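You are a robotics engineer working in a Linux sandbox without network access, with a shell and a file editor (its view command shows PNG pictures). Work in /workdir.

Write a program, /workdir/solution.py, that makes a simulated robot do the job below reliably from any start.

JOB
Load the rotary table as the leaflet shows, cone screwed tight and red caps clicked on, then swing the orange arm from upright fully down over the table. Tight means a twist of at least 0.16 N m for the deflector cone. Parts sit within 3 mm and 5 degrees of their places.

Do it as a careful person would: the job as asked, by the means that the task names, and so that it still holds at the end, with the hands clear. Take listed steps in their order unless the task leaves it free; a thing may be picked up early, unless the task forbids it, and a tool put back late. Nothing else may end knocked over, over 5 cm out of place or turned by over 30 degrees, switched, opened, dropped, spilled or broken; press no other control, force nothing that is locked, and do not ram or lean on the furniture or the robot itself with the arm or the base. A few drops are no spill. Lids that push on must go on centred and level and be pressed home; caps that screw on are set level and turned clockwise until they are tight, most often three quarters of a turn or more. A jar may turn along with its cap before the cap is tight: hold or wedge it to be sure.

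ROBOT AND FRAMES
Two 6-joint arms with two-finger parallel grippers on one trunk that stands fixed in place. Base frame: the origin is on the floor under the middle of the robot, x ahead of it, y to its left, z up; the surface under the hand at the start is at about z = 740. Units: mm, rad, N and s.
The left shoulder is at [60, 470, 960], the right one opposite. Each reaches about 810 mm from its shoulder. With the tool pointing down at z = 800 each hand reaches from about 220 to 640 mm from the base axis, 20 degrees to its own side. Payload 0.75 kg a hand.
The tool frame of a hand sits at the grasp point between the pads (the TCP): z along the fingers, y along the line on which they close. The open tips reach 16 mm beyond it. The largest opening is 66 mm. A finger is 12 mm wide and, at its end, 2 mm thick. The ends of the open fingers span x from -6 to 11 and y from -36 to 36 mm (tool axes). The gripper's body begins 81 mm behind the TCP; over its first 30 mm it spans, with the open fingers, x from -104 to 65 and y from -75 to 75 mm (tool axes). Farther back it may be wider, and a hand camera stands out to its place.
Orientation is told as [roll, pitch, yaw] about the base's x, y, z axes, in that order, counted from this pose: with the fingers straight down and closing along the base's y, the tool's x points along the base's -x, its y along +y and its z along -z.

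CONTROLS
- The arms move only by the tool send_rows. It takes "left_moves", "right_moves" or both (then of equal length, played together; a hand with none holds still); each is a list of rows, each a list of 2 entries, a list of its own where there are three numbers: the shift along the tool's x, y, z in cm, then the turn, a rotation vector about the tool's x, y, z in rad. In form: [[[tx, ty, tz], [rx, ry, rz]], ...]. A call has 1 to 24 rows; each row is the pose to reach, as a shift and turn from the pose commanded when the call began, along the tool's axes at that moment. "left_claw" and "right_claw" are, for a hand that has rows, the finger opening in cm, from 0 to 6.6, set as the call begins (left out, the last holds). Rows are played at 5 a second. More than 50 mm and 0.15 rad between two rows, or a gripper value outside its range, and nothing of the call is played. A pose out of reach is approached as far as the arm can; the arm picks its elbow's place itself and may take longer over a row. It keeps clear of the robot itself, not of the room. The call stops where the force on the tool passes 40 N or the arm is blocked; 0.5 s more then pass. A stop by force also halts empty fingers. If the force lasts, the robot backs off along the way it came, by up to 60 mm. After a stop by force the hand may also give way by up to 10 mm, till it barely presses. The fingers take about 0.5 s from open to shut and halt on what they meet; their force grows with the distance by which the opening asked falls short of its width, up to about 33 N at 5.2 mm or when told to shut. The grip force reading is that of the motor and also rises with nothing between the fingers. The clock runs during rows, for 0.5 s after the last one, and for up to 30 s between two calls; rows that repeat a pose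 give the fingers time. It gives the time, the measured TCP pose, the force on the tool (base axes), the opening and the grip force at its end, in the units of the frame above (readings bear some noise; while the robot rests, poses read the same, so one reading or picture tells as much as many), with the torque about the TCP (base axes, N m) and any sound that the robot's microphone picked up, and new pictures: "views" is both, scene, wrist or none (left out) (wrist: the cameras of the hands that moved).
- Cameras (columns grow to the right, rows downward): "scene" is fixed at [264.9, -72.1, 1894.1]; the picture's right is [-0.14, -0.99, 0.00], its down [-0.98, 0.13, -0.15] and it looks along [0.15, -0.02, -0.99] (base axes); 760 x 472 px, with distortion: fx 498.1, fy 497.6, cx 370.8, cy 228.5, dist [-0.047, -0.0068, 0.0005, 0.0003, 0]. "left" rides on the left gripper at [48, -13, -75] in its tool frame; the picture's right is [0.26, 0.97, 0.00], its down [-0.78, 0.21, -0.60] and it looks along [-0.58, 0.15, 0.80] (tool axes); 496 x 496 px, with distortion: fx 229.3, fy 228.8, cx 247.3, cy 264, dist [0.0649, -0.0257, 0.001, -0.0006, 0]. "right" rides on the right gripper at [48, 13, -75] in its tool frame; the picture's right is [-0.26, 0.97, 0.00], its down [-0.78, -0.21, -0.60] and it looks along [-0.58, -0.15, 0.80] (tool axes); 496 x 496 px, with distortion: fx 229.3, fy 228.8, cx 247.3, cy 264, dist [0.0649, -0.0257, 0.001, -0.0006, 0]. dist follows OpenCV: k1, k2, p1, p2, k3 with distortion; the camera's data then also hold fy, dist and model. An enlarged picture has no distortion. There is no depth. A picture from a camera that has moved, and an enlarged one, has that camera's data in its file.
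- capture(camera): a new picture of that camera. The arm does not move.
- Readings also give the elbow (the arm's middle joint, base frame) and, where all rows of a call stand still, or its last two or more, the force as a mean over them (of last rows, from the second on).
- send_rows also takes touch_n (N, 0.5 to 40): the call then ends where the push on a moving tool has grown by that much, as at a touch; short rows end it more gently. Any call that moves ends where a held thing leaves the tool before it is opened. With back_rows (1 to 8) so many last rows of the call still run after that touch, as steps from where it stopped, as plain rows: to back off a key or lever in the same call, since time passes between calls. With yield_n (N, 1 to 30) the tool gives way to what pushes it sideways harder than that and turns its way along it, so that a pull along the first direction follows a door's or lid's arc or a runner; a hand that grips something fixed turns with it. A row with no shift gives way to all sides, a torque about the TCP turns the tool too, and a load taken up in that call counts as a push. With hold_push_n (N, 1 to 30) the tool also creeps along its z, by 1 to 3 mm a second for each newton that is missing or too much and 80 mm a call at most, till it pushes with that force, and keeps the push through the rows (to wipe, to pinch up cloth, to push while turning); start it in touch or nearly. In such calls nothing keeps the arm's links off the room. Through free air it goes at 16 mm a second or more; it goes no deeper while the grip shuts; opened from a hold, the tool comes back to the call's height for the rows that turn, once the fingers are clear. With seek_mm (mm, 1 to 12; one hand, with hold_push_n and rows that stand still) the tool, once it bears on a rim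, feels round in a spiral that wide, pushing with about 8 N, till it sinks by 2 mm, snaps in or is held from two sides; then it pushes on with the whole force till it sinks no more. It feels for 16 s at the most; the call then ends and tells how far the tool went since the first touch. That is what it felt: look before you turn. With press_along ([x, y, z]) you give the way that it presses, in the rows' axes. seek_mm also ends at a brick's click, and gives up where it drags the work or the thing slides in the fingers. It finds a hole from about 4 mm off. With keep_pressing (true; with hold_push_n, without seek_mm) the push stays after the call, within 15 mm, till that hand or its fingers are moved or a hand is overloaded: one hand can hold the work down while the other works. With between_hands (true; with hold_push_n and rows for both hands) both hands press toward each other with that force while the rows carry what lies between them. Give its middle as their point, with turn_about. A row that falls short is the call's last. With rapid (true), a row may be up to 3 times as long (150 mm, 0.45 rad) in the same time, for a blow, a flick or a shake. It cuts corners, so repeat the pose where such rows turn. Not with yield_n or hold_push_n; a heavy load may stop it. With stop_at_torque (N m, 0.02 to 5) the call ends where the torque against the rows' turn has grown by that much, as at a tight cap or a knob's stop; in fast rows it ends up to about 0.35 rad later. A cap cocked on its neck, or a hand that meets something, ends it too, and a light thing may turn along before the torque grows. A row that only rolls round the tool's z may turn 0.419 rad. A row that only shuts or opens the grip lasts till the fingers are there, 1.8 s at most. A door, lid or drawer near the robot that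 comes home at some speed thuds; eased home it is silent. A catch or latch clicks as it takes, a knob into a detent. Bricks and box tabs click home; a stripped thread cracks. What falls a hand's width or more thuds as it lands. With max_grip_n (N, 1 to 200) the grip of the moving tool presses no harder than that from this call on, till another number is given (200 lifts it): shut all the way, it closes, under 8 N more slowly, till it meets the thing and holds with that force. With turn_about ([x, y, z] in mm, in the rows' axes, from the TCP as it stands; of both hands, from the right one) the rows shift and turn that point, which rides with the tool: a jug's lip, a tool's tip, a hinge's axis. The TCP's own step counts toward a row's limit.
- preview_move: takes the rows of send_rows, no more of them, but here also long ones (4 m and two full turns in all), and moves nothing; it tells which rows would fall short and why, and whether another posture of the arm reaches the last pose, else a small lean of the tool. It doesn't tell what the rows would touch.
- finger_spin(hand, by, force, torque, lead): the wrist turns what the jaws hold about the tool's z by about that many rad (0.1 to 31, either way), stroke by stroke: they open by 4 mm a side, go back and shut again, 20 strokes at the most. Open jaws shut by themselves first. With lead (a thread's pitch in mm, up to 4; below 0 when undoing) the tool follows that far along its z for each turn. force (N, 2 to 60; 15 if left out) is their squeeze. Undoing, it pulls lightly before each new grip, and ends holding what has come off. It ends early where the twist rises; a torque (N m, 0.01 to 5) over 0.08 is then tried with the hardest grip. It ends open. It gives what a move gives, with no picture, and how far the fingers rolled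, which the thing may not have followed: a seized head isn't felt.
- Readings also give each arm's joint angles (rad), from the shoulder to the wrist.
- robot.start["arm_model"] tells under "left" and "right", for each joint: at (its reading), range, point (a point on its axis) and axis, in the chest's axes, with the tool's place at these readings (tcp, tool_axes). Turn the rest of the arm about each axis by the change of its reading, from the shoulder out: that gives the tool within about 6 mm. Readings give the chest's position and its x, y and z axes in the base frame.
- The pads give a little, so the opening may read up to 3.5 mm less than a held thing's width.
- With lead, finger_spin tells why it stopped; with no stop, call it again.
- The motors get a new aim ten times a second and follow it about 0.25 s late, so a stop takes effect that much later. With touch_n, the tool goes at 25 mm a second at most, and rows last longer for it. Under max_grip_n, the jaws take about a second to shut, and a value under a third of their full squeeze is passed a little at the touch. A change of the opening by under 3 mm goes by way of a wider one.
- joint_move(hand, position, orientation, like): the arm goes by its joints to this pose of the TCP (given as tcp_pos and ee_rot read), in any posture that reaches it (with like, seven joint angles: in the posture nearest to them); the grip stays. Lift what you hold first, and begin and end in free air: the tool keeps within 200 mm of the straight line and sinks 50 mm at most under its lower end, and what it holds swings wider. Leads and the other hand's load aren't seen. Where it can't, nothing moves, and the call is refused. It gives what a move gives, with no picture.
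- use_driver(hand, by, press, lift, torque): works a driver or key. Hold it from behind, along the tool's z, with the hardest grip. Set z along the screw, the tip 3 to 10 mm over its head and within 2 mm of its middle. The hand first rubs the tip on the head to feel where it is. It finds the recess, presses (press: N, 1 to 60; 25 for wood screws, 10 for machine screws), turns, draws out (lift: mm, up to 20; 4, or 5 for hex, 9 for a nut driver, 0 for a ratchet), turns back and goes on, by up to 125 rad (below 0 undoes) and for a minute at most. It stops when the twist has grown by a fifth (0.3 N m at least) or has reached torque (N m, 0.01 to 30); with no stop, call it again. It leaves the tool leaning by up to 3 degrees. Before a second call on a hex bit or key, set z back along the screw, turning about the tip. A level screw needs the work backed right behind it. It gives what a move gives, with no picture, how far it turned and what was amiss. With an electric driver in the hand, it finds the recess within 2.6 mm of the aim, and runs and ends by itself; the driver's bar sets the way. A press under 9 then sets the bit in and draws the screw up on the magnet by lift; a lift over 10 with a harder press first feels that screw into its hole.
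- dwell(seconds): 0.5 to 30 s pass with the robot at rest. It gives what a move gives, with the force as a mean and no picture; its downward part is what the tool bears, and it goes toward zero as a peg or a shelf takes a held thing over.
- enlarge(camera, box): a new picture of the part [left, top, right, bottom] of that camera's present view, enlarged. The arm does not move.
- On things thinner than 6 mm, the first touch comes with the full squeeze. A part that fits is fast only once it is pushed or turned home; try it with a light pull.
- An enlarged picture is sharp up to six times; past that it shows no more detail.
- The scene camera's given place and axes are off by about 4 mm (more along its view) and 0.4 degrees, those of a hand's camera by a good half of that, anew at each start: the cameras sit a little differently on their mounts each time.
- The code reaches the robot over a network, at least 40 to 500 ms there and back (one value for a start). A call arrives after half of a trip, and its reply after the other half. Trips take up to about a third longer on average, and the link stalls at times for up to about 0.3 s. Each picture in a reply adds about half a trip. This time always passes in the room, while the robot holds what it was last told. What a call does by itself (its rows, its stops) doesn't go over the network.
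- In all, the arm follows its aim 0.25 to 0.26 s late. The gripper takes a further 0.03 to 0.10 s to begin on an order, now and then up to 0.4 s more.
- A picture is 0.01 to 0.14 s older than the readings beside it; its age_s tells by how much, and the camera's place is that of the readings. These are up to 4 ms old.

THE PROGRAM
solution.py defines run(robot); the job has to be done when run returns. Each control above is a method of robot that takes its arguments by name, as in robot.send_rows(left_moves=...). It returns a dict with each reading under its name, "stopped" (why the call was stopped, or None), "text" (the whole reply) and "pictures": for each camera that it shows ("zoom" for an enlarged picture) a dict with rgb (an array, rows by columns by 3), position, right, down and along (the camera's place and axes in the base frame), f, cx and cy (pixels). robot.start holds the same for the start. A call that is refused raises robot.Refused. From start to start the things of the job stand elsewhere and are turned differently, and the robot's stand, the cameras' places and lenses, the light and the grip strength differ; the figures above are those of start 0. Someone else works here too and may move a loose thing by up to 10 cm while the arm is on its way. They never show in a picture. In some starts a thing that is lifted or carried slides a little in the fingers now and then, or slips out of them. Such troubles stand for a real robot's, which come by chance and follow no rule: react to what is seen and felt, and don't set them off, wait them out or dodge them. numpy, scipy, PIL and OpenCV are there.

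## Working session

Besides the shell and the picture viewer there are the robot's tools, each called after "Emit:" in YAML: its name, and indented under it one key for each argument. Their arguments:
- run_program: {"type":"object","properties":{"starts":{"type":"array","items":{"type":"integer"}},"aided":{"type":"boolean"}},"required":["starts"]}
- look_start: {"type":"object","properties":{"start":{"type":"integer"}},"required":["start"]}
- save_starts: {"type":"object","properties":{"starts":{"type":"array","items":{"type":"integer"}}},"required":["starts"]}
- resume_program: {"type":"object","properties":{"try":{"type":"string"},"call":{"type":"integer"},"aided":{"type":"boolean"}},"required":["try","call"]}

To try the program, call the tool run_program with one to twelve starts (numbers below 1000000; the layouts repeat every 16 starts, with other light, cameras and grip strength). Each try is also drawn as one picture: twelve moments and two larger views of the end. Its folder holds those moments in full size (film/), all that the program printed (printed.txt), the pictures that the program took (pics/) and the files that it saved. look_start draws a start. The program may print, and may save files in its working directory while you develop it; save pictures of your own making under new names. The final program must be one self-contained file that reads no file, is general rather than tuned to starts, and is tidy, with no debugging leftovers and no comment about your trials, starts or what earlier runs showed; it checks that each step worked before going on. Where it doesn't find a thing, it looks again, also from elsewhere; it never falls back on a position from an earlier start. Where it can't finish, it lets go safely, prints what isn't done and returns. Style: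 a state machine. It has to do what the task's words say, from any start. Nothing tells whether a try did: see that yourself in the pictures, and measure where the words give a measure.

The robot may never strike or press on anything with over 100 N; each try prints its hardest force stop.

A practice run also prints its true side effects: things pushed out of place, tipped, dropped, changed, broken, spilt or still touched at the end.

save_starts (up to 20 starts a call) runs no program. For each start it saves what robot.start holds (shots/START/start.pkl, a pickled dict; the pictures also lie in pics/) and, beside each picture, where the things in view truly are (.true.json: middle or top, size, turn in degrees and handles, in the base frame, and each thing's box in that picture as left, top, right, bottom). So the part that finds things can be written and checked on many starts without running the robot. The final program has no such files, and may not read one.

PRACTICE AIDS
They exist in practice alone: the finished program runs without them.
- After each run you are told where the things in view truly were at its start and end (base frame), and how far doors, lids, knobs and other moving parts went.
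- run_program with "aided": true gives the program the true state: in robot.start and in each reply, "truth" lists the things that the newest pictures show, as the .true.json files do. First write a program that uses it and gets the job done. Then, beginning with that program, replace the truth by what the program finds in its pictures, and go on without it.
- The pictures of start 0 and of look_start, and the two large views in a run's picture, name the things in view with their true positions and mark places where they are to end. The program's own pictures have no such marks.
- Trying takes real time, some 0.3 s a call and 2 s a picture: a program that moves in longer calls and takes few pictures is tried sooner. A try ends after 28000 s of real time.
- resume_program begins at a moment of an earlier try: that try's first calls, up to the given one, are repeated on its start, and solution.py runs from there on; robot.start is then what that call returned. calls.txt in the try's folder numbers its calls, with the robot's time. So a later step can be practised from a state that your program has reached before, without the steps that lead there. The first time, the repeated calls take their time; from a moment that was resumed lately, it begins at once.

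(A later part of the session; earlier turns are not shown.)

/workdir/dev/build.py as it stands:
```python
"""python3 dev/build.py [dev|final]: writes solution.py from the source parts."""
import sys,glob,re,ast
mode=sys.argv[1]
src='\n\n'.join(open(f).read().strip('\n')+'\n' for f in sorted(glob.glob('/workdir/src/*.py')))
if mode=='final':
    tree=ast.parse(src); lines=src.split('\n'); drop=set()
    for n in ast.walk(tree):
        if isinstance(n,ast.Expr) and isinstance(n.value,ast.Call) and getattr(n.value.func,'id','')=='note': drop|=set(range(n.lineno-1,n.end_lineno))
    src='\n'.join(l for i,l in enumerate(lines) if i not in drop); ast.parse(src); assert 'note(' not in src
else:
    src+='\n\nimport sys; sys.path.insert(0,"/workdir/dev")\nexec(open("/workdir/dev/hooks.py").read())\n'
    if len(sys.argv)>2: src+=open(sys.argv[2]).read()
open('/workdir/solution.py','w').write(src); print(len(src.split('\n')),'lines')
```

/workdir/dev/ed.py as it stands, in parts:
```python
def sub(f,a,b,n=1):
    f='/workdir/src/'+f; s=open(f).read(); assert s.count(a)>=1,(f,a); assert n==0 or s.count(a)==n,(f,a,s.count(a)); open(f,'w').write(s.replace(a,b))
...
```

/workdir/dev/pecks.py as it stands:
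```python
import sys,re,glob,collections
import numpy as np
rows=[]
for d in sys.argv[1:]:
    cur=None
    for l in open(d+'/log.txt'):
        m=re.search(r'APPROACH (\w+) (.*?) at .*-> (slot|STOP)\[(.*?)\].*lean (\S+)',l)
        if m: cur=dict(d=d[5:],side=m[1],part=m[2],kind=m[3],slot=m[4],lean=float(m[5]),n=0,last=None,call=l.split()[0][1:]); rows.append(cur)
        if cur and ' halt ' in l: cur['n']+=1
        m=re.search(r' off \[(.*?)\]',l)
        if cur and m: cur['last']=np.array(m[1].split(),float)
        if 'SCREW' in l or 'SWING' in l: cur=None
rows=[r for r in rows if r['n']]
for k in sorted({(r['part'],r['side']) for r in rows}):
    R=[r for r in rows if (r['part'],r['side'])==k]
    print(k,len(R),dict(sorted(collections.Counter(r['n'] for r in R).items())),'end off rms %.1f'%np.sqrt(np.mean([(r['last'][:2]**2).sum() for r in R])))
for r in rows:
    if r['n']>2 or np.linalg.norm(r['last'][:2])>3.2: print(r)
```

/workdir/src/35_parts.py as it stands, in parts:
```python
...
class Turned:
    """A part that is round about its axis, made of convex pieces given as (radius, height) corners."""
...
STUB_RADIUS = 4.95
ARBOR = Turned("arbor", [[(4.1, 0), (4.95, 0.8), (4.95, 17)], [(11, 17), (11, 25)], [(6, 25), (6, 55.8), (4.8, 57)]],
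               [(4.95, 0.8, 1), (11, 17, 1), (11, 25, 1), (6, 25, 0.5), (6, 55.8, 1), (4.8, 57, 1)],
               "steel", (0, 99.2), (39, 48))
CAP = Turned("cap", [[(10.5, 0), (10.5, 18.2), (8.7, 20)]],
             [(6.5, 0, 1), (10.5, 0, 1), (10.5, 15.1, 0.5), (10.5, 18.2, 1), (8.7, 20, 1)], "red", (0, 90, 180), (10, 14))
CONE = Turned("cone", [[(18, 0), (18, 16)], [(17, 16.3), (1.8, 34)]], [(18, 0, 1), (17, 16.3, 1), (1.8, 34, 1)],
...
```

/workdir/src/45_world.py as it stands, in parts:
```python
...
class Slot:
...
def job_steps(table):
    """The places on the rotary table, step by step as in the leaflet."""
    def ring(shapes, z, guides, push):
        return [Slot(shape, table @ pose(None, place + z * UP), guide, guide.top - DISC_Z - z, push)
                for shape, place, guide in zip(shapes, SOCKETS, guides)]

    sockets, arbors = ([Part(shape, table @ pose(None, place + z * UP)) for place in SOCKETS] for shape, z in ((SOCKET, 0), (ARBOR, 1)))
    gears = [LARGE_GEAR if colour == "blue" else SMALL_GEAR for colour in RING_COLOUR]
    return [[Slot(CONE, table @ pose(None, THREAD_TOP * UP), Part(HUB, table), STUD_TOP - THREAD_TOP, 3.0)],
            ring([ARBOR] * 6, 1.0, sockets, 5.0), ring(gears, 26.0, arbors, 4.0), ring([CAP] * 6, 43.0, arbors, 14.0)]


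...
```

```bash
cd /workdir/dev; cat ed.py; python3 - <<'EOF'
from ed import *
sub(P,'''CAP = Turned("cap", [[(10.5, 0), (10.5, 18.2), (8.7, 20)]],
             [(6.5, 0, 1), (10.5, 0, 1), (10.5, 15.1, 0.5), (10.5, 18.2, 1), (8.7, 20, 1)], "red", (0, 90, 180), (10, 14))''',
'''CAP = Turned("cap", [[(10.5, 0), (10.5, 18.6), (8.5, 20.6)]],
             [(6.5, 0, 1), (10.5, 0, 1), (10.5, 15.3, 0.5), (10.5, 18.6, 1), (8.5, 20.6, 1)], "red", (0, 90, 180), (10, 14))''')
sub(W,'ring([CAP] * 6, 43.0,','ring([CAP] * 6, 42.4,')
EOF
cd ..; grep -n STUB_RADIUS src/*; cat src/60_grasps.py
```

```text
def sub(f,a,b,n=1):
    f='/workdir/src/'+f; s=open(f).read(); assert s.count(a)>=1,(f,a); assert n==0 or s.count(a)==n,(f,a,s.count(a)); open(f,'w').write(s.replace(a,b))
def between(f,a,b,new):
    f='/workdir/src/'+f; s=open(f).read(); i=s.index(a); j=s.index(b,i) if b else len(s); open(f,'w').write(s[:i]+new+s[j:])
K,E,T,P,R,W,F,A,RT,G,L,S,H,J='10_kinematics.py 20_edges.py 30_things.py 35_parts.py 40_room.py 45_world.py 47_finding.py 50_arm.py 55_route.py 60_grasps.py 65_looking.py 70_setup.py 80_handling.py 90_job.py'.split()
src/35_parts.py:91:STUB_RADIUS = 4.95
src/60_grasps.py:190:        stub = apply(hand @ grip.held, circle(STUB_RADIUS, 0.8, 24))
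# ---------------------------------------------------------------- choosing grasps

PINCH = np.array([2.5, 0.0, 12.0])  # the spot between the fingertips that holds a part, in the tool frame
FINGERTIP = 16.8
LEANS = (0.0, 0.3, 0.55, 0.7, 0.85, 1.0, 1.2, 1.5, 1.8, 2.1, 2.35)
SPINS = [pose(about_z(angle)) for angle in np.arange(24) * np.pi / 12]
LEAST_ROOM = 2.0
PICK_RISE = 48.0
PUSH_RISE = 25.0
MOST_PUSHES = 14
RELAY_COST = 7.0  # what putting a part down on the way is worth, in the measure of Reach.cost


class Grip:
    """A way to hold a part: pinched at a height and aside from its axis, the tool leaning against that axis."""

    def __init__(self, shape, height, lean, aside=0.0):
        axes = hand_axes(0.0, lean).T
        self.held = pose(axes, PINCH - axes @ [aside, 0, height])
        self.width = 2 * shape.radius_at(shape.pinches[0])
        self.cost = 2.5 * abs(lean) + 1.5 * (lean < 0) + 0.7 * (height != shape.pinches[0])


GRIPS = {shape: [Grip(shape, height, lean) for height in shape.pinches for lean in {s * a for a in LEANS for s in (1, -1)}]
         for shape in NEEDED}
STICK_GRIPS = [Grip(ARBOR, 52.0, lean) for lean in np.linspace(-1.2, 1.2, 13)]


class Reach:
    """A tool pose at which an arm takes or leaves a part. It comes straight in from hover, which lies away from there."""

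    def __init__(self, arm, tool, away, opening, room, cost):
        self.arm, self.tool, self.away, self.opening, self.room, self.cost = arm, tool, away, opening, room, cost
        self.hover = arm.joints(shifted(tool, away))


def strain(q):
    """How ill a posture suits fine work."""
    if q is None or q[2] < 0.45 or abs(q[4]) < 0.2 or joint_room(q * [1, 0, 1, 1, 1, 1]) < 0.15:
        return np.inf
    return (15 * max(q[1] - 1.1, 0) + 5 * max(1.0 - q[2], 0) + 20 * max(0.6 - q[2], 0) + 1.2 * abs(q[3])
            + 6 * max(0.6 - abs(q[4]), 0) + 0.25 * abs(q[5]))


def strain_along(arm, tool, away, limit=np.inf):
    """The strain at a tool pose, if the arm can come there straight from away."""
    low = arm.joints(tool) if tool[2, 2] < -0.3 else None
    if strain(low) >= limit:
        return np.inf
    high = arm.joints(shifted(tool, away))
    return strain(low) if strain(high) < np.inf and high[4] * low[4] > 0 and np.abs(high - low).max() < 0.6 else np.inf


def room_along(arm, obstacles, tool, away, opening, least=LEAST_ROOM, load=None):
    room = obstacles.arm_clearance(arm.side, arm.joints(tool) + arm.calibration[:6]) - 3
    for share in (0, 0.3, 0.65, 1):
        if room >= least:
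            room = min(room, obstacles.clearance(arm.side, shifted(tool, share * away), opening, load))
    return room


def best_reach(arm, obstacles, placed, held, width, rise, limit=np.inf):
    """The best way for an arm to have a held part at a pose, if one costs less than limit."""
    if np.linalg.norm(placed[:3, 3] - SHOULDER[arm.side]) > 830:
        return None
    best, tools = None, placed @ np.array(SPINS) @ inverse(held)
    for cost, tool in sorted(((strain_along(arm, tool, rise * UP, limit), tool) for tool in tools), key=lambda t: t[0]):
        for spare, extra in ((14, 0.0), (8, 2.0)):
            if cost + extra < limit:
                opening = min(width + spare, FULL_OPENING)
                room = room_along(arm, obstacles, tool, rise * UP, opening)
                total = cost + extra + max(9 - room, 0) ** 2 / 8
                if room >= LEAST_ROOM and total < limit:
                    best, limit = Reach(arm, tool, rise * UP, opening, room, total), total
    return best


def best_of(arm, places, held, width, limit=np.inf):
    """Of places given as (label, obstacles, pose, rise, cost) the best one to reach, as (cost, label, reach)."""
    best = None
    for label, obstacles, placed, rise, cost in places:
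        reach = best_reach(arm, obstacles, placed, held, width, rise, limit - cost)
        if reach:
            limit = cost + reach.cost
            best = limit, label, reach
    return best


def bite(shape, held, roll):
    """How deep a part's side lies within the pads of both fingers, when the hand is rolled against it."""
    radius = shape.radius_at(shape.pinches[0])
    heights = [z for z in np.arange(0, shape.height, 1.5) if abs(shape.radius_at(z) - radius) < 0.3]
    points = apply(held, np.array([(x, 0, z) for x in (-0.08 * radius, 0.08 * radius) for z in heights]))
    depth = FINGERTIP - abs(roll) * radius - points[:, 2]
    return np.minimum(depth, 5 + 0.26 * depth - np.abs(points[:, 0] - PINCH[0])).max()


def overreach(arm, tool):
    """Roughly by how many mm a tool pose lies beyond the postures that suit fine work."""
    wrist = tool[:3, 3] - WRIST_TO_TCP * tool[:3, 2] - SHOULDER[arm.side]
    q = solve_joints(arm.side, tool)
    beyond = max(np.linalg.norm(wrist) - 600, 0) + 100 * max(tool[2, 2] + 0.3, 0)
    return beyond + (30 if q is None else 300 * max(q[1] - 1.2, 0) + 30 * max(0.25 - abs(q[4]), 0))


def leeway(arm, obstacles, tools, away, opening, load=None):
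    """The least room on the ways in to tool poses, less a little for the strain.

    It is below -10 while one of the poses themselves is blocked or out of reach, the more so the worse that is.
    """
    efforts = [strain_along(arm, tool, away) for tool in tools]
    faults = sum(max(-obstacles.clearance(arm.side, tool, opening, load), 0) + (effort == np.inf) * (3 + overreach(arm, tool))
                 for tool, effort in zip(tools, efforts))
    if faults:
        return -10 - faults
    return max(min(room_along(arm, obstacles, tool, away, opening, -10, load) for tool in tools), -10) - 0.06 * max(efforts)


def best_trial(trial, low, high, random, rounds=3):
    """Of the trials, each (merit, outcome) for numbers between low and high, the outcome with the most merit."""
    def loss(x):
        return -trial(x)[0]

    bests = []
    for _ in range(rounds):
        starts = np.array(sorted(random.uniform(low, high, (500, len(low))), key=loss)[:28])
        bests.append(differential_evolution(loss, np.c_[low, high], maxiter=45, tol=0, init=starts, polish=False, seed=random).x)
    return trial(min(bests, key=loss))[1]


def tight_pick(arm, obstacles, part, random):
    """A grip and a reach for a part in a corner, from all the ways to turn, roll and shift the hand; or None."""
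    shape, placed = part.shape, part.shape.squared(part.placed)
    radius, cloud = shape.radius_at(shape.pinches[0]), part.cloud

    def trial(x):
        spin, lean, roll, slant, aside, height, play = x
        grip = Grip(shape, height, lean, aside)
        tool = placed @ pose(about_z(spin)) @ inverse(grip.held) @ pose(rot([roll, 0, 0]), PINCH) @ pose(None, -PINCH)
        points = apply(inverse(tool), cloud) - PINCH
        across = points[(points[:, 2] < 12) & (np.abs(points[:, 0]) < 12 + abs(aside)), 1]
        if tool[2, 2] > -0.3 or len(across) < 2:
            return -900, None
        tool = tool @ pose(None, [0, (across.max() + across.min()) / 2, 0])
        away = 36 * rot(slant * tool[:3, 1]) @ unit(UP - tool[:3, 1] * tool[2, 1])
        opening, effort = min(max(np.ptp(across), grip.width) + 2 * play, FULL_OPENING), strain_along(arm, tool, away)
        if effort == np.inf:
            return -300 - overreach(arm, tool), None
        room, depth = room_along(arm, obstacles, tool, away, opening, -np.inf), bite(shape, grip.held, roll)
        merit = min(room, 2 * play - 3) - 1.5 * abs(roll) - 0.5 * abs(slant) - 0.06 * effort
        merit -= 0.5 * max(4.5 - depth, 0) + 4 * max(2 + radius / 12 - depth, 0)
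        return merit, (grip, Reach(arm, tool, away, opening, room, -merit)) if merit > -4 else None

    high = np.array([4.0, 1.3 + min(part.tilt, 1.2), min(0.45, 5 / radius), 1.0, 7.0])
    return best_trial(trial, np.r_[-high, shape.pinches[0], 2.0], np.r_[high, shape.pinches[-1] + 7, 7.0], random)


class Push:
    """A part to be pushed along the bench by an arbor in the hand, from the first of two tool poses to the second."""

    def __init__(self, part, shift, grip, tools, merit):
        self.part, self.shift, self.grip, self.tools, self.merit = part, shift, grip, tools, merit


def awkwardness(world, obstacles, spot):
    """How hard a spot is to get at: by its distance from the handier shoulder, the post in the way, and what is next to it."""
    post, values = apply(world.table, HINGE)[:2], []
    for shoulder in SHOULDER.values():
        way = np.linspace(shoulder[:2], spot[:2], 200)
        values.append(np.linalg.norm(way[-1] - way[0]) + 2 * max(90 - np.linalg.norm(way - post, axis=1).min(), 0))
    return min(values) + 1.5 * max(28 - obstacles.tree.query(spot)[0], 0)


def best_push(arm, world, part, grips, random):
    """The best way to push a part to a handier spot with the stub of an arbor, held in one of the grips; or None."""
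    floor, cloud, middle, hull = world.floor(part.middle), part.cloud, part.middle, part.hull
    obstacles = Obstacles([world.obstacles(part).near(middle, 380)], floor)
    outward = np.arctan2(*(middle - SHOULDER[arm.side])[1::-1])
    ways = circle(1.0, 0.0, 72)
    free = [max(takewhile(lambda step: obstacles.tree.query(cloud + step * way)[0].min() > 3, range(4, 33, 4)), default=0) for way in ways]
    after = [awkwardness(world, obstacles, middle + step * way) for step, way in zip(free, ways)]
    gains = awkwardness(world, obstacles, middle) - np.array(after)
    useful = np.roll(np.arange(72), -np.argmin(gains))
    useful = useful[gains[useful] > 4]

    def trial(x):
        choice, holding, share, rise, turn, lean, roll = x
        k, grip = useful[int(choice)], grips[int(holding)]
        hand = pose(hand_axes(outward + turn, lean) @ about_z(roll))
        stub = apply(hand @ grip.held, circle(STUB_RADIUS, 0.8, 24))
        front = stub[np.argmax(stub @ ways[k])]
        touch = shifted(hand, (middle - front - part.shape.radius * ways[k]) * [1, 1, 0] + (floor + rise - stub[:, 2].min()) * UP)
        tools = [shifted(touch, -4 * ways[k]), shifted(touch, share * free[k] * ways[k])]
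        room = leeway(arm, obstacles, tools, PUSH_RISE * UP, grip.width, ARBOR.hull.moved(grip.held))
        stick = touch @ grip.held
        collar_gap = hull.distance(apply(stick, ARBOR.cloud[ARBOR.cloud[:, 2] > 16])).min()
        room = min(room, 6) + 6 * min(collar_gap - 0.5, 0) - 60 * max(stick[:3, 2] @ ways[k], 0)
        merit = room + share * gains[k] / 5 - 0.2 * rise - max(front[2] - stub[:, 2].min() + rise - 12, 0)
        return merit, Push(part, share * free[k] * ways[k], grip, tools, merit) if room > 0 else None

    low, high = [0, 0, 0.3, 4, -1.2, 0, -np.pi], [len(useful) - 0.01, len(grips) - 0.01, 1, 9, 1.2, 1.25, np.pi]
    return best_trial(trial, low, high, random, 4) if len(useful) and grips else None


class Move:
    """A part to be taken with a grip and brought to a slot; on the way it may serve for a push."""

    def __init__(self, part, grip, pick, slot, cost, push=None):
        self.part, self.grip, self.pick, self.slot, self.cost, self.push = part, grip, pick, slot, cost, push
        self.arm = pick.arm


class Planner:
    """Chooses which part goes where next, by which arm and with which grip."""

    def __init__(self, world, arms):
        self.world, self.arms = world, arms
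        self.setbacks = []  # the grips that have failed
        self.settled = set()  # the loose parts that can wait for their turn, or that cannot be helped
        self.pushes = 0
        self.random = np.random.default_rng(0)

    def targets(self, part, slots):
        """For each arm, the slots as places for best_of. An arm fills first what the other one reaches worst."""
        rooms, places = [self.world.around(part, slot.placed) for slot in slots], {}
        for arm in self.arms:
            other = SHOULDER[arm.side] * [1, -1, 1]
            spans = np.array([np.linalg.norm(slot.placed[:3, 3] - other) * (slot.guide is not None) for slot in slots])
            places[arm] = [(slot, room, slot.placed, max(slot.entry + 24, 40.0), slot.cost + 0.006 * (spans.max() - span))
                           for slot, room, span in zip(slots, rooms, spans)]
        return places

    def best_move(self, parts, slots, limit=np.inf, poses=None):
        """The cheapest way to bring one of the parts, all of one shape, to one of the slots."""
        if not slots:
            return None
        shape, best, targets = parts[0].shape, None, self.targets(parts[0], slots)
        poses = poses or [shape.squared(part.placed) for part in parts]
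        sources = [(part, self.world.around(part, placed), placed, PICK_RISE, 0.0) for part, placed in zip(parts, poses)]
        choices = [(grip.cost + 2.0 * self.setbacks.count(grip), grip, arm) for grip in GRIPS[shape] for arm in self.arms]
        for base, grip, arm in sorted(choices, key=lambda choice: choice[0]):
            pick = base < limit and best_of(arm, sources, grip.held, grip.width, limit - base)
            place = pick and best_of(arm, targets[arm], grip.held, grip.width, limit - base - pick[0])
            if place:
                limit = base + pick[0] + place[0]
                best = Move(pick[1], grip, pick[2], place[1], limit)
        return best

    def can_take(self, part, world):
        placed = part.shape.squared(part.placed)
        obstacles = world.around(part, placed)
        return any(best_reach(arm, obstacles, placed, grip.held, grip.width, PICK_RISE)
                   for grip in GRIPS[part.shape] for arm in self.arms)

    def stops(self, part, tilt, clear_of=None):
        """Places on the bench where a part could rest at a tilt, handy to the arms and with room round them."""
        world, shape, centre = self.world, part.shape, self.world.table[:3, 3]
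        obstacles = world.obstacles(part)
        grid = np.array(cells(centre, (260, 520), 10.0))
        room = cKDTree(obstacles.points[:, :2]).query(grid[:, :2])[0]
        inside = -world.border.distance(grid * [1, 1, 0])
        shoulders = {min(SHOULDER, key=lambda side: np.linalg.norm(SHOULDER[side] - point)) for point in (part.middle, centre)}
        costs = (sum(np.maximum(np.linalg.norm((grid - SHOULDER[side])[:, :2], axis=1) - 470, 0) for side in shoulders)
                 + 0.2 * np.linalg.norm(grid - centre, axis=1) - 3 * np.minimum(room, 55) - 3 * np.minimum(inside, 45)) / 100
        usable = (room > shape.radius + 14) & (inside > shape.radius + 4 + 15 * (tilt > 0))
        if clear_of is not None:
            usable &= np.linalg.norm((grid - clear_of)[:, :2], axis=1) > 120
        spots, slots = [], []
        for k in np.flatnonzero(usable)[np.argsort(costs[usable])]:
            spot = np.r_[grid[k, :2], world.floor(grid[k])]
            if len(slots) < 12 + 12 * (tilt > 0) and spot[2] < BENCH_Z + 5 and all(np.linalg.norm(spot - s) > 45 for s in spots):
                spots.append(spot)
                poses = [shape.resting(tilt, heading, spot) for heading in (np.arange(8) * np.pi / 4 if tilt else [0.0])]
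                slots += [Slot(shape, placed, cost=costs[k] - costs[usable].min()) for placed in poses
                          if obstacles.tree.query(apply(placed, shape.cloud))[0].min() > 8]
        return slots

    def best_relay(self, part, slots, limit=np.inf):
        """The cheapest move to a free spot from where the part can go on to one of the slots."""
        best = None
        for tilt in part.shape.tilts[part.shape.tilts < part.tilt + 0.5] if self.can_take(part, self.world) else []:
            for stop in self.stops(part, tilt):
                first = self.best_move([part], [stop], limit - RELAY_COST)
                second = first and self.best_move([part], slots, limit - RELAY_COST - first.cost, [stop.placed])
                if second:
                    first.cost += RELAY_COST + second.cost
                    best, limit = first, first.cost - 1.5
            if best:
                break
        return best

    def put_aside(self, part, most_tilt, clear_of=None):
        """A move that sets a part down on a free spot, as nearly upright as can be."""
        moves = (self.best_move([part], self.stops(part, tilt, clear_of)) for tilt in part.shape.tilts if tilt < most_tilt)
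        return next(filter(None, moves), None)

    def best_place(self, arm, part, held, width, slots):
        """Where a held part goes, as (cost, slot, reach): to one of the slots, or else to a free spot."""
        for tilt in [None, *part.shape.tilts]:
            places = slots if tilt is None else self.stops(part, tilt)
            place = places and best_of(arm, self.targets(part, places)[arm], held, width)
            if place:
                return place
        return None

    def push_out(self, part):
        """A move that borrows an arbor to push a part out of its corner, and puts the arbor back."""
        sources = [(arbor, self.world.around(arbor, arbor.placed), arbor.placed, PICK_RISE, 0.0)
                   for arbor in self.world.loose(ARBOR) if arbor is not part and arbor.tilt < 0.2]
        moves = []
        for arm in self.arms if self.pushes < MOST_PUSHES else []:
            picks = {grip: pick for grip in STICK_GRIPS if (pick := best_of(arm, sources, grip.held, grip.width))}
            if push := best_push(arm, self.world, part, list(picks), self.random):
                _, arbor, pick = picks[push.grip]
                moves.append(Move(arbor, push.grip, pick, Slot(ARBOR, arbor.placed), -push.merit, push))
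        self.pushes += 1
        return min(moves, key=lambda move: move.cost, default=None)

    def free_up(self, part, slots):
        """A move for a part that no plain grip serves: it is tipped half-way up, a neighbour is set aside,
        it is taken by whatever grip has room, or it is pushed to where there is more."""
        move = self.put_aside(part, part.tilt - 0.5)
        for other in sorted(self.world.loose(), key=lambda other: np.linalg.norm(other.middle - part.middle))[1:]:
            if not move and np.linalg.norm(other.middle - part.middle) < 90:
                move = self.put_aside(other, other.tilt + 0.5, part.middle)
        if move:
            return move
        obstacles = self.world.around(part, part.placed)
        picks = sorted(filter(None, (tight_pick(arm, obstacles, part, self.random) for arm in self.arms)), key=lambda found: found[1].cost)
        move = next((Move(part, grip, pick, place[1], pick.cost) for (grip, pick), places in product(picks, ([], slots))
                     if (place := self.best_place(pick.arm, part, grip.held, grip.width, places))), None)
        return move if move and move.cost < 1.0 else self.push_out(part) or move

    def is_urgent(self, part):
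        """Whether a loose part lies on the rotary table, or could not be taken once that is loaded."""
        if self.world.floor(part.middle) == DISC_Z:
            return True
        later = copy(self.world)
        last = next(k for k, step in enumerate(later.steps) if any(slot.shape is part.shape for slot in step))
        later.parts = [Part(slot.shape, slot.placed) for step in later.steps[:last + 1] for slot in step]
        return np.linalg.norm(part.middle - later.table[:3, 3]) < 300 and not self.can_take(part, later)

    def next_move(self):
        """What to carry next, or None where nothing can be done."""
        slots = {shape: [slot for slot in self.world.open_slots() if slot.shape is shape] for shape in NEEDED}
        for part in self.world.loose():
            if part not in self.settled and self.is_urgent(part):
                move = (self.best_move([part], slots[part.shape]) or self.put_aside(part, part.tilt + 0.5)
                        or self.free_up(part, slots[part.shape]))
                if move:
                    return move
            self.settled.add(part)
        best, due = None, [part for part in self.world.loose() if slots[part.shape]]
        for shape in NEEDED:
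            if parts := self.world.loose(shape):
                best = self.best_move(parts, slots[shape], best.cost if best else np.inf) or best
        for part in due:
            if not best or (best.cost > RELAY_COST + 4 and best.slot.guide):
                best = self.best_relay(part, slots[part.shape], best.cost if best else np.inf) or best
        return best or next(filter(None, (self.free_up(part, slots[part.shape]) for part in due)), None)
```

```bash
cd /workdir/dev; python3 - <<'EOF'
from ed import *
sub(P,'[[(4.1, 0), (4.95, 0.8), (4.95, 17)]','[[(4.1, 0), (STUB_RADIUS, 0.8), (STUB_RADIUS, 17)]')
sub(P,'[(4.95, 0.8, 1), (11, 17, 1)','[(STUB_RADIUS, 0.8, 1), (11, 17, 1)')
EOF
cd ..; rm -f STOP; python3 dev/build.py dev
```

```text
2659 lines
```

Emit:
run_program:
  starts: [26,27,28,29]

```text
start 26: the program ran to its end; ended at 980 s after 536 calls; force stops 0; side effects: none; picture: runs/026_start26/film.png
truly, at the start (base frame, mm): arbor middle [448.0, 66.0, 768.0], turned 156.0 degrees; large gear middle [648.0, -264.0, 748.0], turned -156.0 degrees; arbor middle [309.0, -58.0, 768.0], turned 126.0 degrees; small gear middle [463.0, -526.0, 752.0], turned -145.0 degrees; arbor middle [461.0, 304.0, 768.0], turned -83.0 degrees; large gear middle [685.0, -485.0, 748.0], turned -122.0 degrees; arbor middle [637.0, -50.0, 768.0], turned 166.0 degrees; small gear middle [549.0, -446.0, 748.0], turned 28.0 degrees; arbor middle [287.0, 94.0, 768.0], turned 68.0 degrees; large gear middle [288.0, -340.0, 748.0], turned 1.0 degrees; arbor middle [416.0, 196.0, 750.0], turned 59.0 degrees; small gear middle [664.0, -376.0, 748.0], turned 102.0 degrees; mask cap middle [644.0, 222.0, 750.0], turned -119.0 degrees; mask cap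 middle [433.0, 257.0, 750.0], turned 53.0 degrees; mask cap middle [287.0, 13.0, 750.0], turned 163.0 degrees; mask cap middle [523.0, 265.0, 750.0], turned 140.0 degrees
truly, at the end (base frame, mm): arbor middle [522.0, -209.0, 817.0], turned -159.0 degrees; large gear middle [387.0, -131.0, 822.0], turned -156.0 degrees; small gear middle [387.0, -209.0, 822.0], turned -98.0 degrees; arbor middle [455.0, -92.0, 817.0], turned 35.0 degrees; large gear middle [522.0, -131.0, 822.0], turned -98.0 degrees; arbor middle [388.0, -209.0, 817.0], turned -165.0 degrees; small gear middle [455.0, -92.0, 822.0], turned 72.0 degrees; large gear middle [455.0, -248.0, 822.0], turned -8.0 degrees; small gear middle [523.0, -209.0, 822.0], turned 76.0 degrees; mask cap middle [387.0, -131.0, 841.0], turned -116.0 degrees; mask cap middle [455.0, -92.0, 841.0], turned 173.0 degrees; mask cap middle [455.0, -248.0, 841.0], turned 110.0 degrees; mask cap middle [388.0, -209.0, 841.0], turned 122.0 degrees; mask cap middle [523.0, -131.0, 841.0], turned -172.0 degrees; mask cap middle [522.0, -209.0, 841.0], turned 163.0 degrees; deflector cone middle [455.0, -170.0, 817.0], turned -12.0 degrees
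The table is loaded and the orange arm is down.

start 27: the program ran to its end; ended at 883 s after 442 calls; force stops 0; side effects: none; picture: runs/026_start27/film.png
truly, at the start (base frame, mm): arbor middle [288.0, -122.0, 768.0], turned 85.0 degrees; large gear middle [341.0, -827.0, 748.0], turned 115.0 degrees; arbor middle [664.0, -132.0, 768.0], turned -49.0 degrees; small gear middle [454.0, -682.0, 752.0], turned -139.0 degrees; arbor middle [502.0, -26.0, 772.0], turned 48.0 degrees; large gear middle [364.0, -682.0, 752.0], turned -19.0 degrees; arbor middle [440.0, -120.0, 768.0], turned -55.0 degrees; small gear middle [323.0, -444.0, 748.0], turned -88.0 degrees; arbor middle [291.0, -295.0, 768.0], turned -39.0 degrees; large gear middle [631.0, -433.0, 748.0], turned 154.0 degrees; arbor middle [284.0, -38.0, 768.0], turned -100.0 degrees; small gear middle [598.0, -694.0, 748.0], turned 140.0 degrees; mask cap middle [615.0, -247.0, 750.0], turned -116.0 degrees; mask cap middle [431.0, 88.0, 750.0], turned 54.0 degrees; mask cap middle [303.0, -221.0, 750.0], turned 35.0 degrees; mask cap middle [620.0, -188.0, 750.0], turned 166.0 degrees
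truly, at the end (base frame, mm): arbor middle [388.0, -281.0, 817.0], turned 57.0 degrees; large gear middle [454.0, -398.0, 822.0], turned -173.0 degrees; arbor middle [522.0, -281.0, 817.0], turned -152.0 degrees; small gear middle [387.0, -359.0, 822.0], turned -96.0 degrees; arbor middle [523.0, -359.0, 817.0], turned -11.0 degrees; large gear middle [388.0, -281.0, 822.0], turned 22.0 degrees; arbor middle [388.0, -359.0, 817.0], turned -84.0 degrees; small gear middle [455.0, -242.0, 822.0], turned -74.0 degrees; arbor middle [455.0, -242.0, 817.0], turned -39.0 degrees; large gear middle [522.0, -281.0, 822.0], turned 161.0 degrees; arbor middle [455.0, -398.0, 817.0], turned -145.0 degrees; small gear middle [522.0, -359.0, 822.0], turned 156.0 degrees; mask cap middle [388.0, -281.0, 841.0], turned 169.0 degrees; mask cap middle [523.0, -359.0, 841.0], turned 100.0 degrees; mask cap middle [455.0, -398.0, 841.0], turned 6.0 degrees; mask cap middle [522.0, -281.0, 841.0], turned 153.0 degrees
The table is loaded and the orange arm is down.

start 28: the program ran to its end; ended at 798 s after 475 calls; force stops 0; side effects: none; picture: runs/026_start28/film.png
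truly, at the start (base frame, mm): arbor middle [295.0, 47.0, 768.0], turned -115.0 degrees; large gear middle [296.0, -559.0, 748.0], turned 157.0 degrees; arbor middle [578.0, -185.0, 768.0], turned -79.0 degrees; small gear middle [284.0, -379.0, 748.0], turned 97.0 degrees; arbor middle [556.0, -30.0, 772.0], turned -98.0 degrees; large gear middle [691.0, -387.0, 748.0], turned -97.0 degrees; arbor middle [482.0, 127.0, 768.0], turned -167.0 degrees; small gear middle [638.0, -506.0, 748.0], turned -58.0 degrees; arbor middle [601.0, -231.0, 768.0], turned -105.0 degrees; large gear middle [297.0, -648.0, 748.0], turned 154.0 degrees; arbor middle [409.0, -167.0, 768.0], turned 162.0 degrees; small gear middle [619.0, -615.0, 748.0], turned -36.0 degrees; mask cap middle [633.0, -164.0, 750.0], turned 171.0 degrees; mask cap middle [387.0, 52.0, 750.0], turned -78.0 degrees; mask cap middle [290.0, -268.0, 750.0], turned -132.0 degrees; mask cap middle [544.0, 100.0, 750.0], turned -66.0 degrees
truly, at the end (base frame, mm): arbor middle [387.0, -359.0, 817.0], turned -175.0 degrees; large gear middle [387.0, -281.0, 822.0], turned -157.0 degrees; arbor middle [522.0, -359.0, 817.0], turned -121.0 degrees; small gear middle [455.0, -242.0, 822.0], turned 90.0 degrees; arbor middle [387.0, -281.0, 817.0], turned 110.0 degrees; large gear middle [522.0, -281.0, 822.0], turned -83.0 degrees; arbor middle [455.0, -242.0, 817.0], turned 44.0 degrees; small gear middle [523.0, -359.0, 822.0], turned -64.0 degrees; large gear middle [454.0, -398.0, 822.0], turned -157.0 degrees; arbor middle [455.0, -398.0, 817.0], turned 134.0 degrees; small gear middle [387.0, -359.0, 822.0], turned -8.0 degrees; mask cap middle [522.0, -281.0, 841.0], turned 172.0 degrees; mask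 cap middle [522.0, -359.0, 841.0], turned -152.0 degrees; mask cap middle [455.0, -398.0, 841.0], turned -162.0 degrees; mask cap middle [387.0, -281.0, 841.0], turned -143.0 degrees; mask cap middle [387.0, -359.0, 841.0], turned -26.0 degrees
The table is loaded and the orange arm is down.

start 29: the program ran to its end; ended at 13783 s after 3654 calls; force stops 23, the hardest at 46 N; side effects: none; picture: runs/026_start29/film.png
truly, at the start (base frame, mm): arbor middle [530.0, 200.0, 772.0], turned -14.0 degrees; large gear middle [610.0, -359.0, 748.0], turned 84.0 degrees; arbor middle [287.0, -74.0, 768.0], turned -133.0 degrees; small gear middle [402.0, -378.0, 752.0], turned -68.0 degrees; arbor middle [357.0, -255.0, 768.0], turned 129.0 degrees; large gear middle [671.0, -199.0, 748.0], turned 143.0 degrees; arbor middle [446.0, 20.0, 768.0], turned 143.0 degrees; small gear middle [299.0, -335.0, 748.0], turned -47.0 degrees; arbor middle [331.0, -68.0, 768.0], turned -14.0 degrees; large gear middle [637.0, -513.0, 748.0], turned 83.0 degrees; arbor middle [435.0, 258.0, 768.0], turned -97.0 degrees; small gear middle [397.0, -606.0, 748.0], turned 32.0 degrees; mask cap middle [565.0, 150.0, 754.0], turned -142.0 degrees; mask cap middle [460.0, 205.0, 750.0], turned 73.0 degrees; mask cap middle [581.0, 33.0, 750.0], turned -153.0 degrees; mask cap middle [652.0, 158.0, 750.0], turned 114.0 degrees
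truly, at the end (base frame, mm): arbor middle [492.0, 239.0, 757.0], turned 38.0 degrees; large gear middle [610.0, -359.0, 748.0], turned 84.0 degrees; arbor middle [455.0, -198.0, 817.0], turned -163.0 degrees; small gear middle [402.0, -378.0, 752.0], turned -68.0 degrees; arbor middle [387.0, -159.0, 817.0], turned 144.0 degrees; large gear middle [671.0, -199.0, 748.0], turned 143.0 degrees; arbor middle [580.0, 14.0, 750.0], turned -35.0 degrees; small gear middle [299.0, -335.0, 748.0], turned -47.0 degrees; arbor middle [387.0, -81.0, 817.0], turned 43.0 degrees; large gear middle [637.0, -513.0, 748.0], turned 83.0 degrees; arbor middle [436.0, 258.0, 768.0], turned -111.0 degrees; small gear middle [397.0, -606.0, 748.0], turned 32.0 degrees; mask cap middle [485.0, 194.0, 750.0], turned -45.0 degrees; mask cap middle [452.0, 193.0, 750.0], turned 26.0 degrees; mask cap middle [305.0, -68.0, 750.0], turned 137.0 degrees; mask cap middle [652.0, 158.0, 750.0], turned 114.0 degrees
sed its limit at 40 N (the readings are from afte
pick: stopped in row 6 (left hand): the force on the tool passed its limit at 40 N (the readings are from afte
pick: stopped in row 6 (left hand): the force on the tool passed its limit at 40 N (the readings are from afte
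pick: stopped in row 3 (left hand): the force on the tool passed its limit at 42 N (the readings are from afte
pick: stopped in row 3 (left hand): the force on the tool passed its limit at 46 N (the readings are from afte
sweep: the right arm is not where it was sent
pick: stopped in row 6 (left hand): the force on the tool passed its limit at 43 N (the readings are from afte
pick: stopped in row 6 (left hand): the force on the tool passed its limit at 40 N (the readings are from afte
pick: stopped in row 6 (left hand): the force on the tool passed its limit at 40 N (the readings are from afte
sweep: the right arm is not where it was sent
pick: stopped in row 6 (left hand): the force on the tool passed its limit at 40 N (the readings are from afte
pick: stopped in row 3 (left hand): the force on the tool passed its limit at 43 N (the readings are from afte
sweep: the right arm is not where it was sent
pick: stopped in row 6 (left hand): the force on the tool passed its limit at 40 N (the readings are from afte
pick: stopped in row 6 (left hand): the force on the tool passed its limit at 40 N (the readings are from afte
pick: the fingers met something on the way in
pick: stopped in row 3 (left hand): the force on the tool passed its limit at 40 N (the readings are from afte
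pick: stopped in row 3 (left hand): the force on the tool passed its limit at 41 N (the readings are from afte
pick: stopped in row 3 (left hand): the force on the tool passed its limit at 40 N (the readings are from afte
pick: stopped in row 6 (left hand): the force on the tool passed its limit at 40 N (the readings are from afte
pick: stopped in row 3 (left hand): the force on the tool passed its limit at 42 N (the readings are from afte
sweep: the right arm is not where it was sent
pick: stopped in row 6 (left hand): the force on the tool passed its limit at 40 N (the readings are from afte
pick: stopped in row 3 (left hand): the force on the tool passed its limit at 45 N (the readings are from afte
pick: stopped in row 3 (left hand): the force on the tool passed its limit at 45 N (the readings are from afte
Not done: 3 of 6 arbor not in place; 3 of 3 small gear not in place; 3 of 3 large gear not in place; 6 of 6 ca
```

```bash
cd /workdir; cat dev/show.sh; python3 dev/pecks.py runs/026_start2[678]; grep -v "^\[[0-9 ]*\]   \(halt\|off\|twist\|sight\)" runs/026_start29/log.txt | cut -c1-220 | head -150
```

```text
#!/bin/bash
# compact view of a run's log
grep -E 'APPROACH|halt|  off |!!|cpu|RECOVER|SURVEY|SWEEP|INSPECT|swung|lever|  at |askew|there|real time|Error|missing' $1/log.txt | sed 's/  */ /g' | cut -c1-${2:-150}
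('arbor', 'left') 2 {1: 1, 2: 1} end off rms 1.9
('arbor', 'right') 16 {1: 16} end off rms 1.1
('cap', 'left') 3 {1: 2, 2: 1} end off rms 3.6
('cap', 'right') 15 {1: 14, 2: 1} end off rms 2.0
('cone', 'right') 3 {1: 3} end off rms 0.7
('large gear', 'right') 9 {1: 9} end off rms 0.8
('small gear', 'right') 9 {1: 9} end off rms 0.6
{'d': '026_start26', 'side': 'left', 'part': 'cap', 'kind': 'slot', 'slot': '-68.  38.  42.', 'lean': 0.55, 'n': 2, 'last': array([-1.2,  3.3,  0.3]), 'call': '392'}
{'d': '026_start26', 'side': 'left', 'part': 'cap', 'kind': 'slot', 'slot': '-67. -40.  42.', 'lean': 1.0, 'n': 1, 'last': array([-2.69,  3.19,  0.16]), 'call': '412'}
{'d': '026_start28', 'side': 'right', 'part': 'cap', 'kind': 'slot', 'slot': '67. 39. 42.', 'lean': 0.3, 'n': 1, 'last': array([-3.29, -1.75, -2.05]), 'call': '390'}
[0 0] PREPARE 
[4 4]   fixture leaflet 0.5 [290.1  214.55 -48.26] -3.69
[4 4]   fixture blue tray 0.5 [ -34.19 -288.    -47.99] 3.88
[5 4]   fixture rack 0.63 [-74.23 250.26 -48.3 ] 0.09
[6 4]   fixture steel tray 0.35 [ 79.18 262.83 -47.88] -0.03
[17 4]   cpu 25
[17 4]   missing ['large gear'] low [('arbor', 0.32, [75.0, 320.0, -15.0]), ('arbor', 0.41, [-124.0, 52.0, -19.0]), ('large gear', 0.42, [182.0, -392.0, -40.0])]
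[17 4] CALIBRATE 
[19 44] sight left share 0.94 n 376 True err [-8.86 -1.91 -1.07] [-1.04  1.62  2.34]
[21 51] sight left share 0.79 n 307 True err [-6.33 -0.97  0.16] [ 0.11  0.06 -0.48]
[23 56] sight left share 0.88 n 263 True err [ 1.18  1.16 -0.4 ] [0.04 0.12 0.01]
[25 62] sight left share 0.95 n 367 True err [ 0.04 -0.39  0.48] [0.07 0.16 0.04]
[27 65] sight left share 0.95 n 378 True err [0.45 0.6  0.39] [-0.03  0.03  0.08]
[29 70] sight left share 0.87 n 296 True err [-0.02 -0.51 -0.04] [-0.19 -0.06  0.05]
[32 81] sight right share 0.93 n 402 True err [-9.99  2.34 -2.59] [0.77 1.05 1.67]
[34 88] sight right share 0.80 n 265 True err [ 3.03 -1.54  1.46] [-0.56 -0.29 -0.59]
[36 94] sight right share 0.90 n 414 True err [-0.59  0.68 -0.33] [ 0.03 -0.24 -0.06]
[39 105] sight right share 0.89 n 366 True err [ 0.18 -0.61 -0.15] [-0.06 -0.07  0.11]
[41 110] sight right share 0.88 n 331 True err [-0.17  0.1  -0.07] [-0.03  0.03  0.03]
[43 113] sight right share 0.80 n 293 True err [-0.12  0.09 -0.08] [-0.06  0.03  0.01]
[43 113]   cpu 13
[43 113] CHOOSE 
[43 113] SWEEP 
[45 118]   missing ['large gear'] low [('arbor', 0.32, [75.0, 320.0, -15.0]), ('arbor', 0.41, [-124.0, 52.0, -19.0]), ('large gear', 0.42, [182.0, -392.0, -40.0])]
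[45 118] CHOOSE 
[45 118] SWEEP 
[47 122]   missing ['large gear'] low [('arbor', 0.32, [75.0, 320.0, -15.0]), ('arbor', 0.41, [-124.0, 52.0, -19.0]), ('large gear', 0.42, [182.0, -392.0, -40.0])]
[47 122] CHOOSE 
[47 122] SWEEP 
[49 128]   missing ['large gear'] low [('arbor', 0.32, [75.0, 320.0, -15.0]), ('arbor', 0.41, [-124.0, 52.0, -19.0]), ('large gear', 0.42, [182.0, -392.0, -40.0])]
[49 128] CHOOSE 
[49 128] SWEEP 
[51 133]   missing [] low [('arbor', 0.32, [75.0, 320.0, -15.0]), ('arbor', 0.41, [-124.0, 52.0, -19.0]), ('large gear', 0.41, [216.0, -78.0, -40.0])]
[51 133] CHOOSE 
[51 133] APPROACH right cone at [ 190. -322.  -31.] tilt 0 -> slot[ 0.  0. 15.] cost 0.9 room 8.8 lean 0.30
[53 138]   locate cone score 0.37 at [ 191.2 -321.3  -31. ] moved [1.06 1.13 0.09] turn 1.2 tilt 1.3 zoom 4.0
[53 138] PICK 
[55 143]   at [-1.01  0.89 -0.28]
[57 147] CARRY 
[58 151] AIM 
[59 151]   in hand cone score 0.41 at [-0.4  0.1 69.7] moved [-0.31  0.14  0.18] turn 0.5 tilt 0.3 zoom 2.6
[59 151] PLACE 
[66 164] CHECK 
[67 164]   on slot cone score 0.45 at [ 0.   0.3 32.6] moved [0.04 0.04 0.37] turn 0.5 tilt 0.5 zoom 3.6
[67 164] CHOOSE 
[67 164] SCREW 
[70 174]   at [-0.52  0.44 -0.7 ]
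[81 202]   at [-0.14  0.05 -0.47]
[90 226]   at [-0.27 -0.14 -0.95]
[100 252]   at [-0.43  0.02 -0.3 ]
[115 277]   on slot cone score 0.32 at [ 0.4  0.2 29. ] moved [ 0.38  0.17 -3.2 ] turn 0.8 tilt 0.8 zoom 4.6
[115 277] CHOOSE 
[115 277] APPROACH right arbor at [-168.   46.  -19.] tilt 0 -> slot[ -0. -78.   1.] cost 0.1 room 11.6 lean -0.00
[118 282]   locate arbor score 0.20 at [-169.9   45.   -19.3] moved [-1.63 -1.11  0.11] turn 0.2 tilt 0.2 zoom 5.0
[118 282]   askew arbor score 0.22 at [-170.5   44.6  -16.7] moved [-2.19 -1.51  2.76] turn 0.5 tilt 0.5 zoom 5.0
[118 282] PICK 
[120 287]   at [-0.94  0.1  -0.3 ]
[122 291] CARRY 
[123 294] AIM 
[124 294]   in hand arbor score 0.30 at [  0.8 -79.6  68. ] moved [-0.81  0.43  0.8 ] turn 1.0 tilt 0.9 zoom 3.0
[124 294] PLACE 
[131 307] CHECK 
[132 307]   on slot arbor score 0.34 at [ -0.1 -77.7  29.3] moved [-0.24 -0.14 -0.28] turn 0.0 tilt 0.0 zoom 4.5
[132 307] CHOOSE 
[132 307] APPROACH right arbor at [ -98. -135.  -19.] tilt 0 -> slot[-68. -39.   1.] cost 0.5 room 15.2 lean -0.00
[134 310]   locate arbor score 0.40 at [ -97.6 -135.1  -19.5] moved [ 0.26 -0.28  0.01] turn 0.1 tilt 0.0 zoom 5.0
[134 310] PICK 
[136 315]   at [-0.46 -0.38 -0.62]
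[138 319] CARRY 
[139 321] AIM 
[140 321]   in hand arbor score 0.36 at [-68.6 -38.7  69.7] moved [0.18 0.2  0.38] turn 0.5 tilt 0.6 zoom 3.0
[140 321] PLACE 
[147 333] CHECK 
[148 333]   on slot arbor score 0.34 at [-67.4 -38.8  28.8] moved [-0.2  -0.13  0.02] turn 0.1 tilt 0.1 zoom 4.5
[148 333] CHOOSE 
[148 333] APPROACH right arbor at [-124.   52.  -19.] tilt 0 -> slot[-68.  39.   1.] cost 1.2 room 12.0 lean -0.00
[150 338]   locate arbor score 0.43 at [-123.6   51.8  -19.9] moved [ 0.38 -0.46 -0.41] turn 0.2 tilt 0.1 zoom 5.0
[150 338] PICK 
[152 342]   at [-0.22 -0.18 -0.15]
[154 347] !! pick: stopped in row 7 (right hand): the held thing left the tool; the commanded pose is now the measured one
[154 347] RECOVER 
[156 349] SURVEY 
[168 355]   there cap [368.47 244.86 750.22] 0.59 True
[168 355]   there cap [468.9  204.17 750.27] 0.58 True
[168 355]   there cap [573.86 149.07 754.24] 0.55 True
[168 355]   there cap [565.2  292.35 750.24] 0.53 True
[168 355]   there cap [661.32 156.64 750.23] 0.52 True
[168 355]   there cap [589.67  32.3  750.28] 0.52 True
[168 355]   there small gear [ 307.3  -335.78  748.03] 0.47 True
[168 355]   there small gear [ 410.24 -378.64  752.01] 0.43 True
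[168 355]   there arbor [454.28  19.08 768.53] 0.47 True
[168 355]   there large gear [ 618.48 -359.97  748.02] 0.42 True
[168 355]   there arbor [443.81 256.92 768.48] 0.43 True
[168 355]   there small gear [ 405.2  -606.71  747.99] 0.43 True
[168 355]   there large gear [ 645.32 -513.11  748.03] 0.42 True
[168 355]   there arbor [339.7  -69.32 768.14] 0.44 True
[168 355]   there arbor [538.54 199.12 772.51] 0.33 True
[168 355]   missing [] low [('arbor', 0.32, [75.0, 320.0, -15.0]), ('large gear', 0.41, [216.0, -78.0, -40.0]), ('large gear', 0.42, [182.0, -392.0, -40.0])]
[168 355] CHOOSE 
[168 355] APPROACH right arbor at [-124.   52.  -20.] tilt 0 -> slot[-68.  39.   1.] cost 1.8 room 10.0 lean -0.00
[170 368]   locate arbor score 0.41 at [-123.    53.   -19.9] moved [ 0.56  1.23 -0.05] turn 0.0 tilt 0.1 zoom 5.0
[170 368] PICK 
[172 372]   at [-0.37 -0.59 -1.01]
[174 376] CARRY 
[175 379] AIM 
[176 379]   in hand arbor score 0.36 at [-68.   40.8  70.1] moved [-0.08  0.3   0.37] turn 0.2 tilt 0.3 zoom 3.0
[176 379] PLACE 
[183 392] CHECK 
[184 392]   on slot arbor score 0.33 at [-67.6  38.9  28.9] moved [ 0.   -0.18 -0.43] turn 0.1 tilt 0.1 zoom 4.7
[184 392] CHOOSE 
[184 392] APPROACH right arbor at [ -9. 140. -19.] tilt 0 -> slot[68. 39.  1.] cost 2.1 room 8.7 lean 0.30
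[186 395]   locate arbor score 0.42 at [ -9.1 140.1 -19.9] moved [-0.15 -0.12 -0.47] turn 0.1 tilt 0.0 zoom 4.5
[186 395] PICK 
[188 400]   at [-0.54  0.   -0.07]
[190 404] CARRY 
[191 407] !! carry: stopped in row 11 (right hand): the held thing left the tool; the commanded pose is now the measured one
[191 407] RECOVER 
[193 410] SURVEY 
[205 415]   there cap [368.47 244.86 750.22] 0.59 True
[205 415]   there cap [468.9  204.17 750.27] 0.58 True
[205 415]   there cap [573.86 149.07 754.24] 0.55 True
[205 415]   there cap [565.2  292.35 750.24] 0.53 True
[205 415]   there cap [661.32 156.64 750.23] 0.52 True
[205 415]   there cap [589.67  32.3  750.28] 0.53 True
[205 415]   there small gear [ 307.3  -335.78  748.03] 0.47 True
[205 415]   there small gear [ 410.24 -378.64  752.01] 0.43 True
[205 415]   there arbor [454.13  18.97 768.06] -0.03 True
[205 415]   there large gear [ 618.48 -359.97  748.02] 0.42 True
[205 415]   there arbor [443.81 256.92 768.48] 0.43 True
[205 415]   there small gear [ 405.2  -606.71  747.99] 0.43 True
[205 415]   there large gear [ 645.32 -513.11  748.03] 0.42 True
[205 415]   there arbor [538.54 199.12 772.51] 0.33 True
[205 415]   cpu 16
[205 415]   missing [] low [('arbor', 0.23, [143.0, 60.0, -38.0]), ('arbor', 0.32, [75.0, 320.0, -15.0]), ('large gear', 0.41, [216.0, -78.0, -40.0])]
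[205 415] CHOOSE 
[205 415]   cpu 82
[205 415] APPROACH left arbor at [-19. 378. -20.] tilt 0 -> STOP[-19. 378. -48.] cost -2.9 room 40.0 lean 0.60 PUSH arbor [143.  60. -38.] by [23. 23.  0.]
[207 455]   locate arbor score 0.47 at [-21.8 377.9 -20.7] moved [-2.32 -0.14 -1.2 ] turn 0.4 tilt 0.1 zoom 3.5
[207 455] PICK 
[210 461]   at [-0.92  0.77 -0.7 ]
[212 465] PUSH 
[214 470]   in hand arbor score 0.45 at [115.7  56.9   6.5] moved [0.22 0.63 0.04] turn 0.7 tilt 29.6 zoom 3.0
[215 470]   locate arbor score 0.38 at [142.5  60.  -38.4] moved [-0.23 -0.13 -0.74] turn 0.6 tilt 98.9 zoom 2.6
[215 470]   push [-0.67 -2.1  -0.6 ] 1.0 1.4 [22.6 22.6  0. ]
[220 479]   at [-0.53  2.24 -3.28]
[221 482]   at [-3.68 -2.45 -1.52]
[222 484] CARRY 
[223 489] AIM 
[224 489]   in hand arbor score 0.48 at [-21.9 380.4  19.2] moved [-1.09  0.19  0.62] turn 2.9 tilt 2.9 zoom 3.0
[224 489] PLACE 
```

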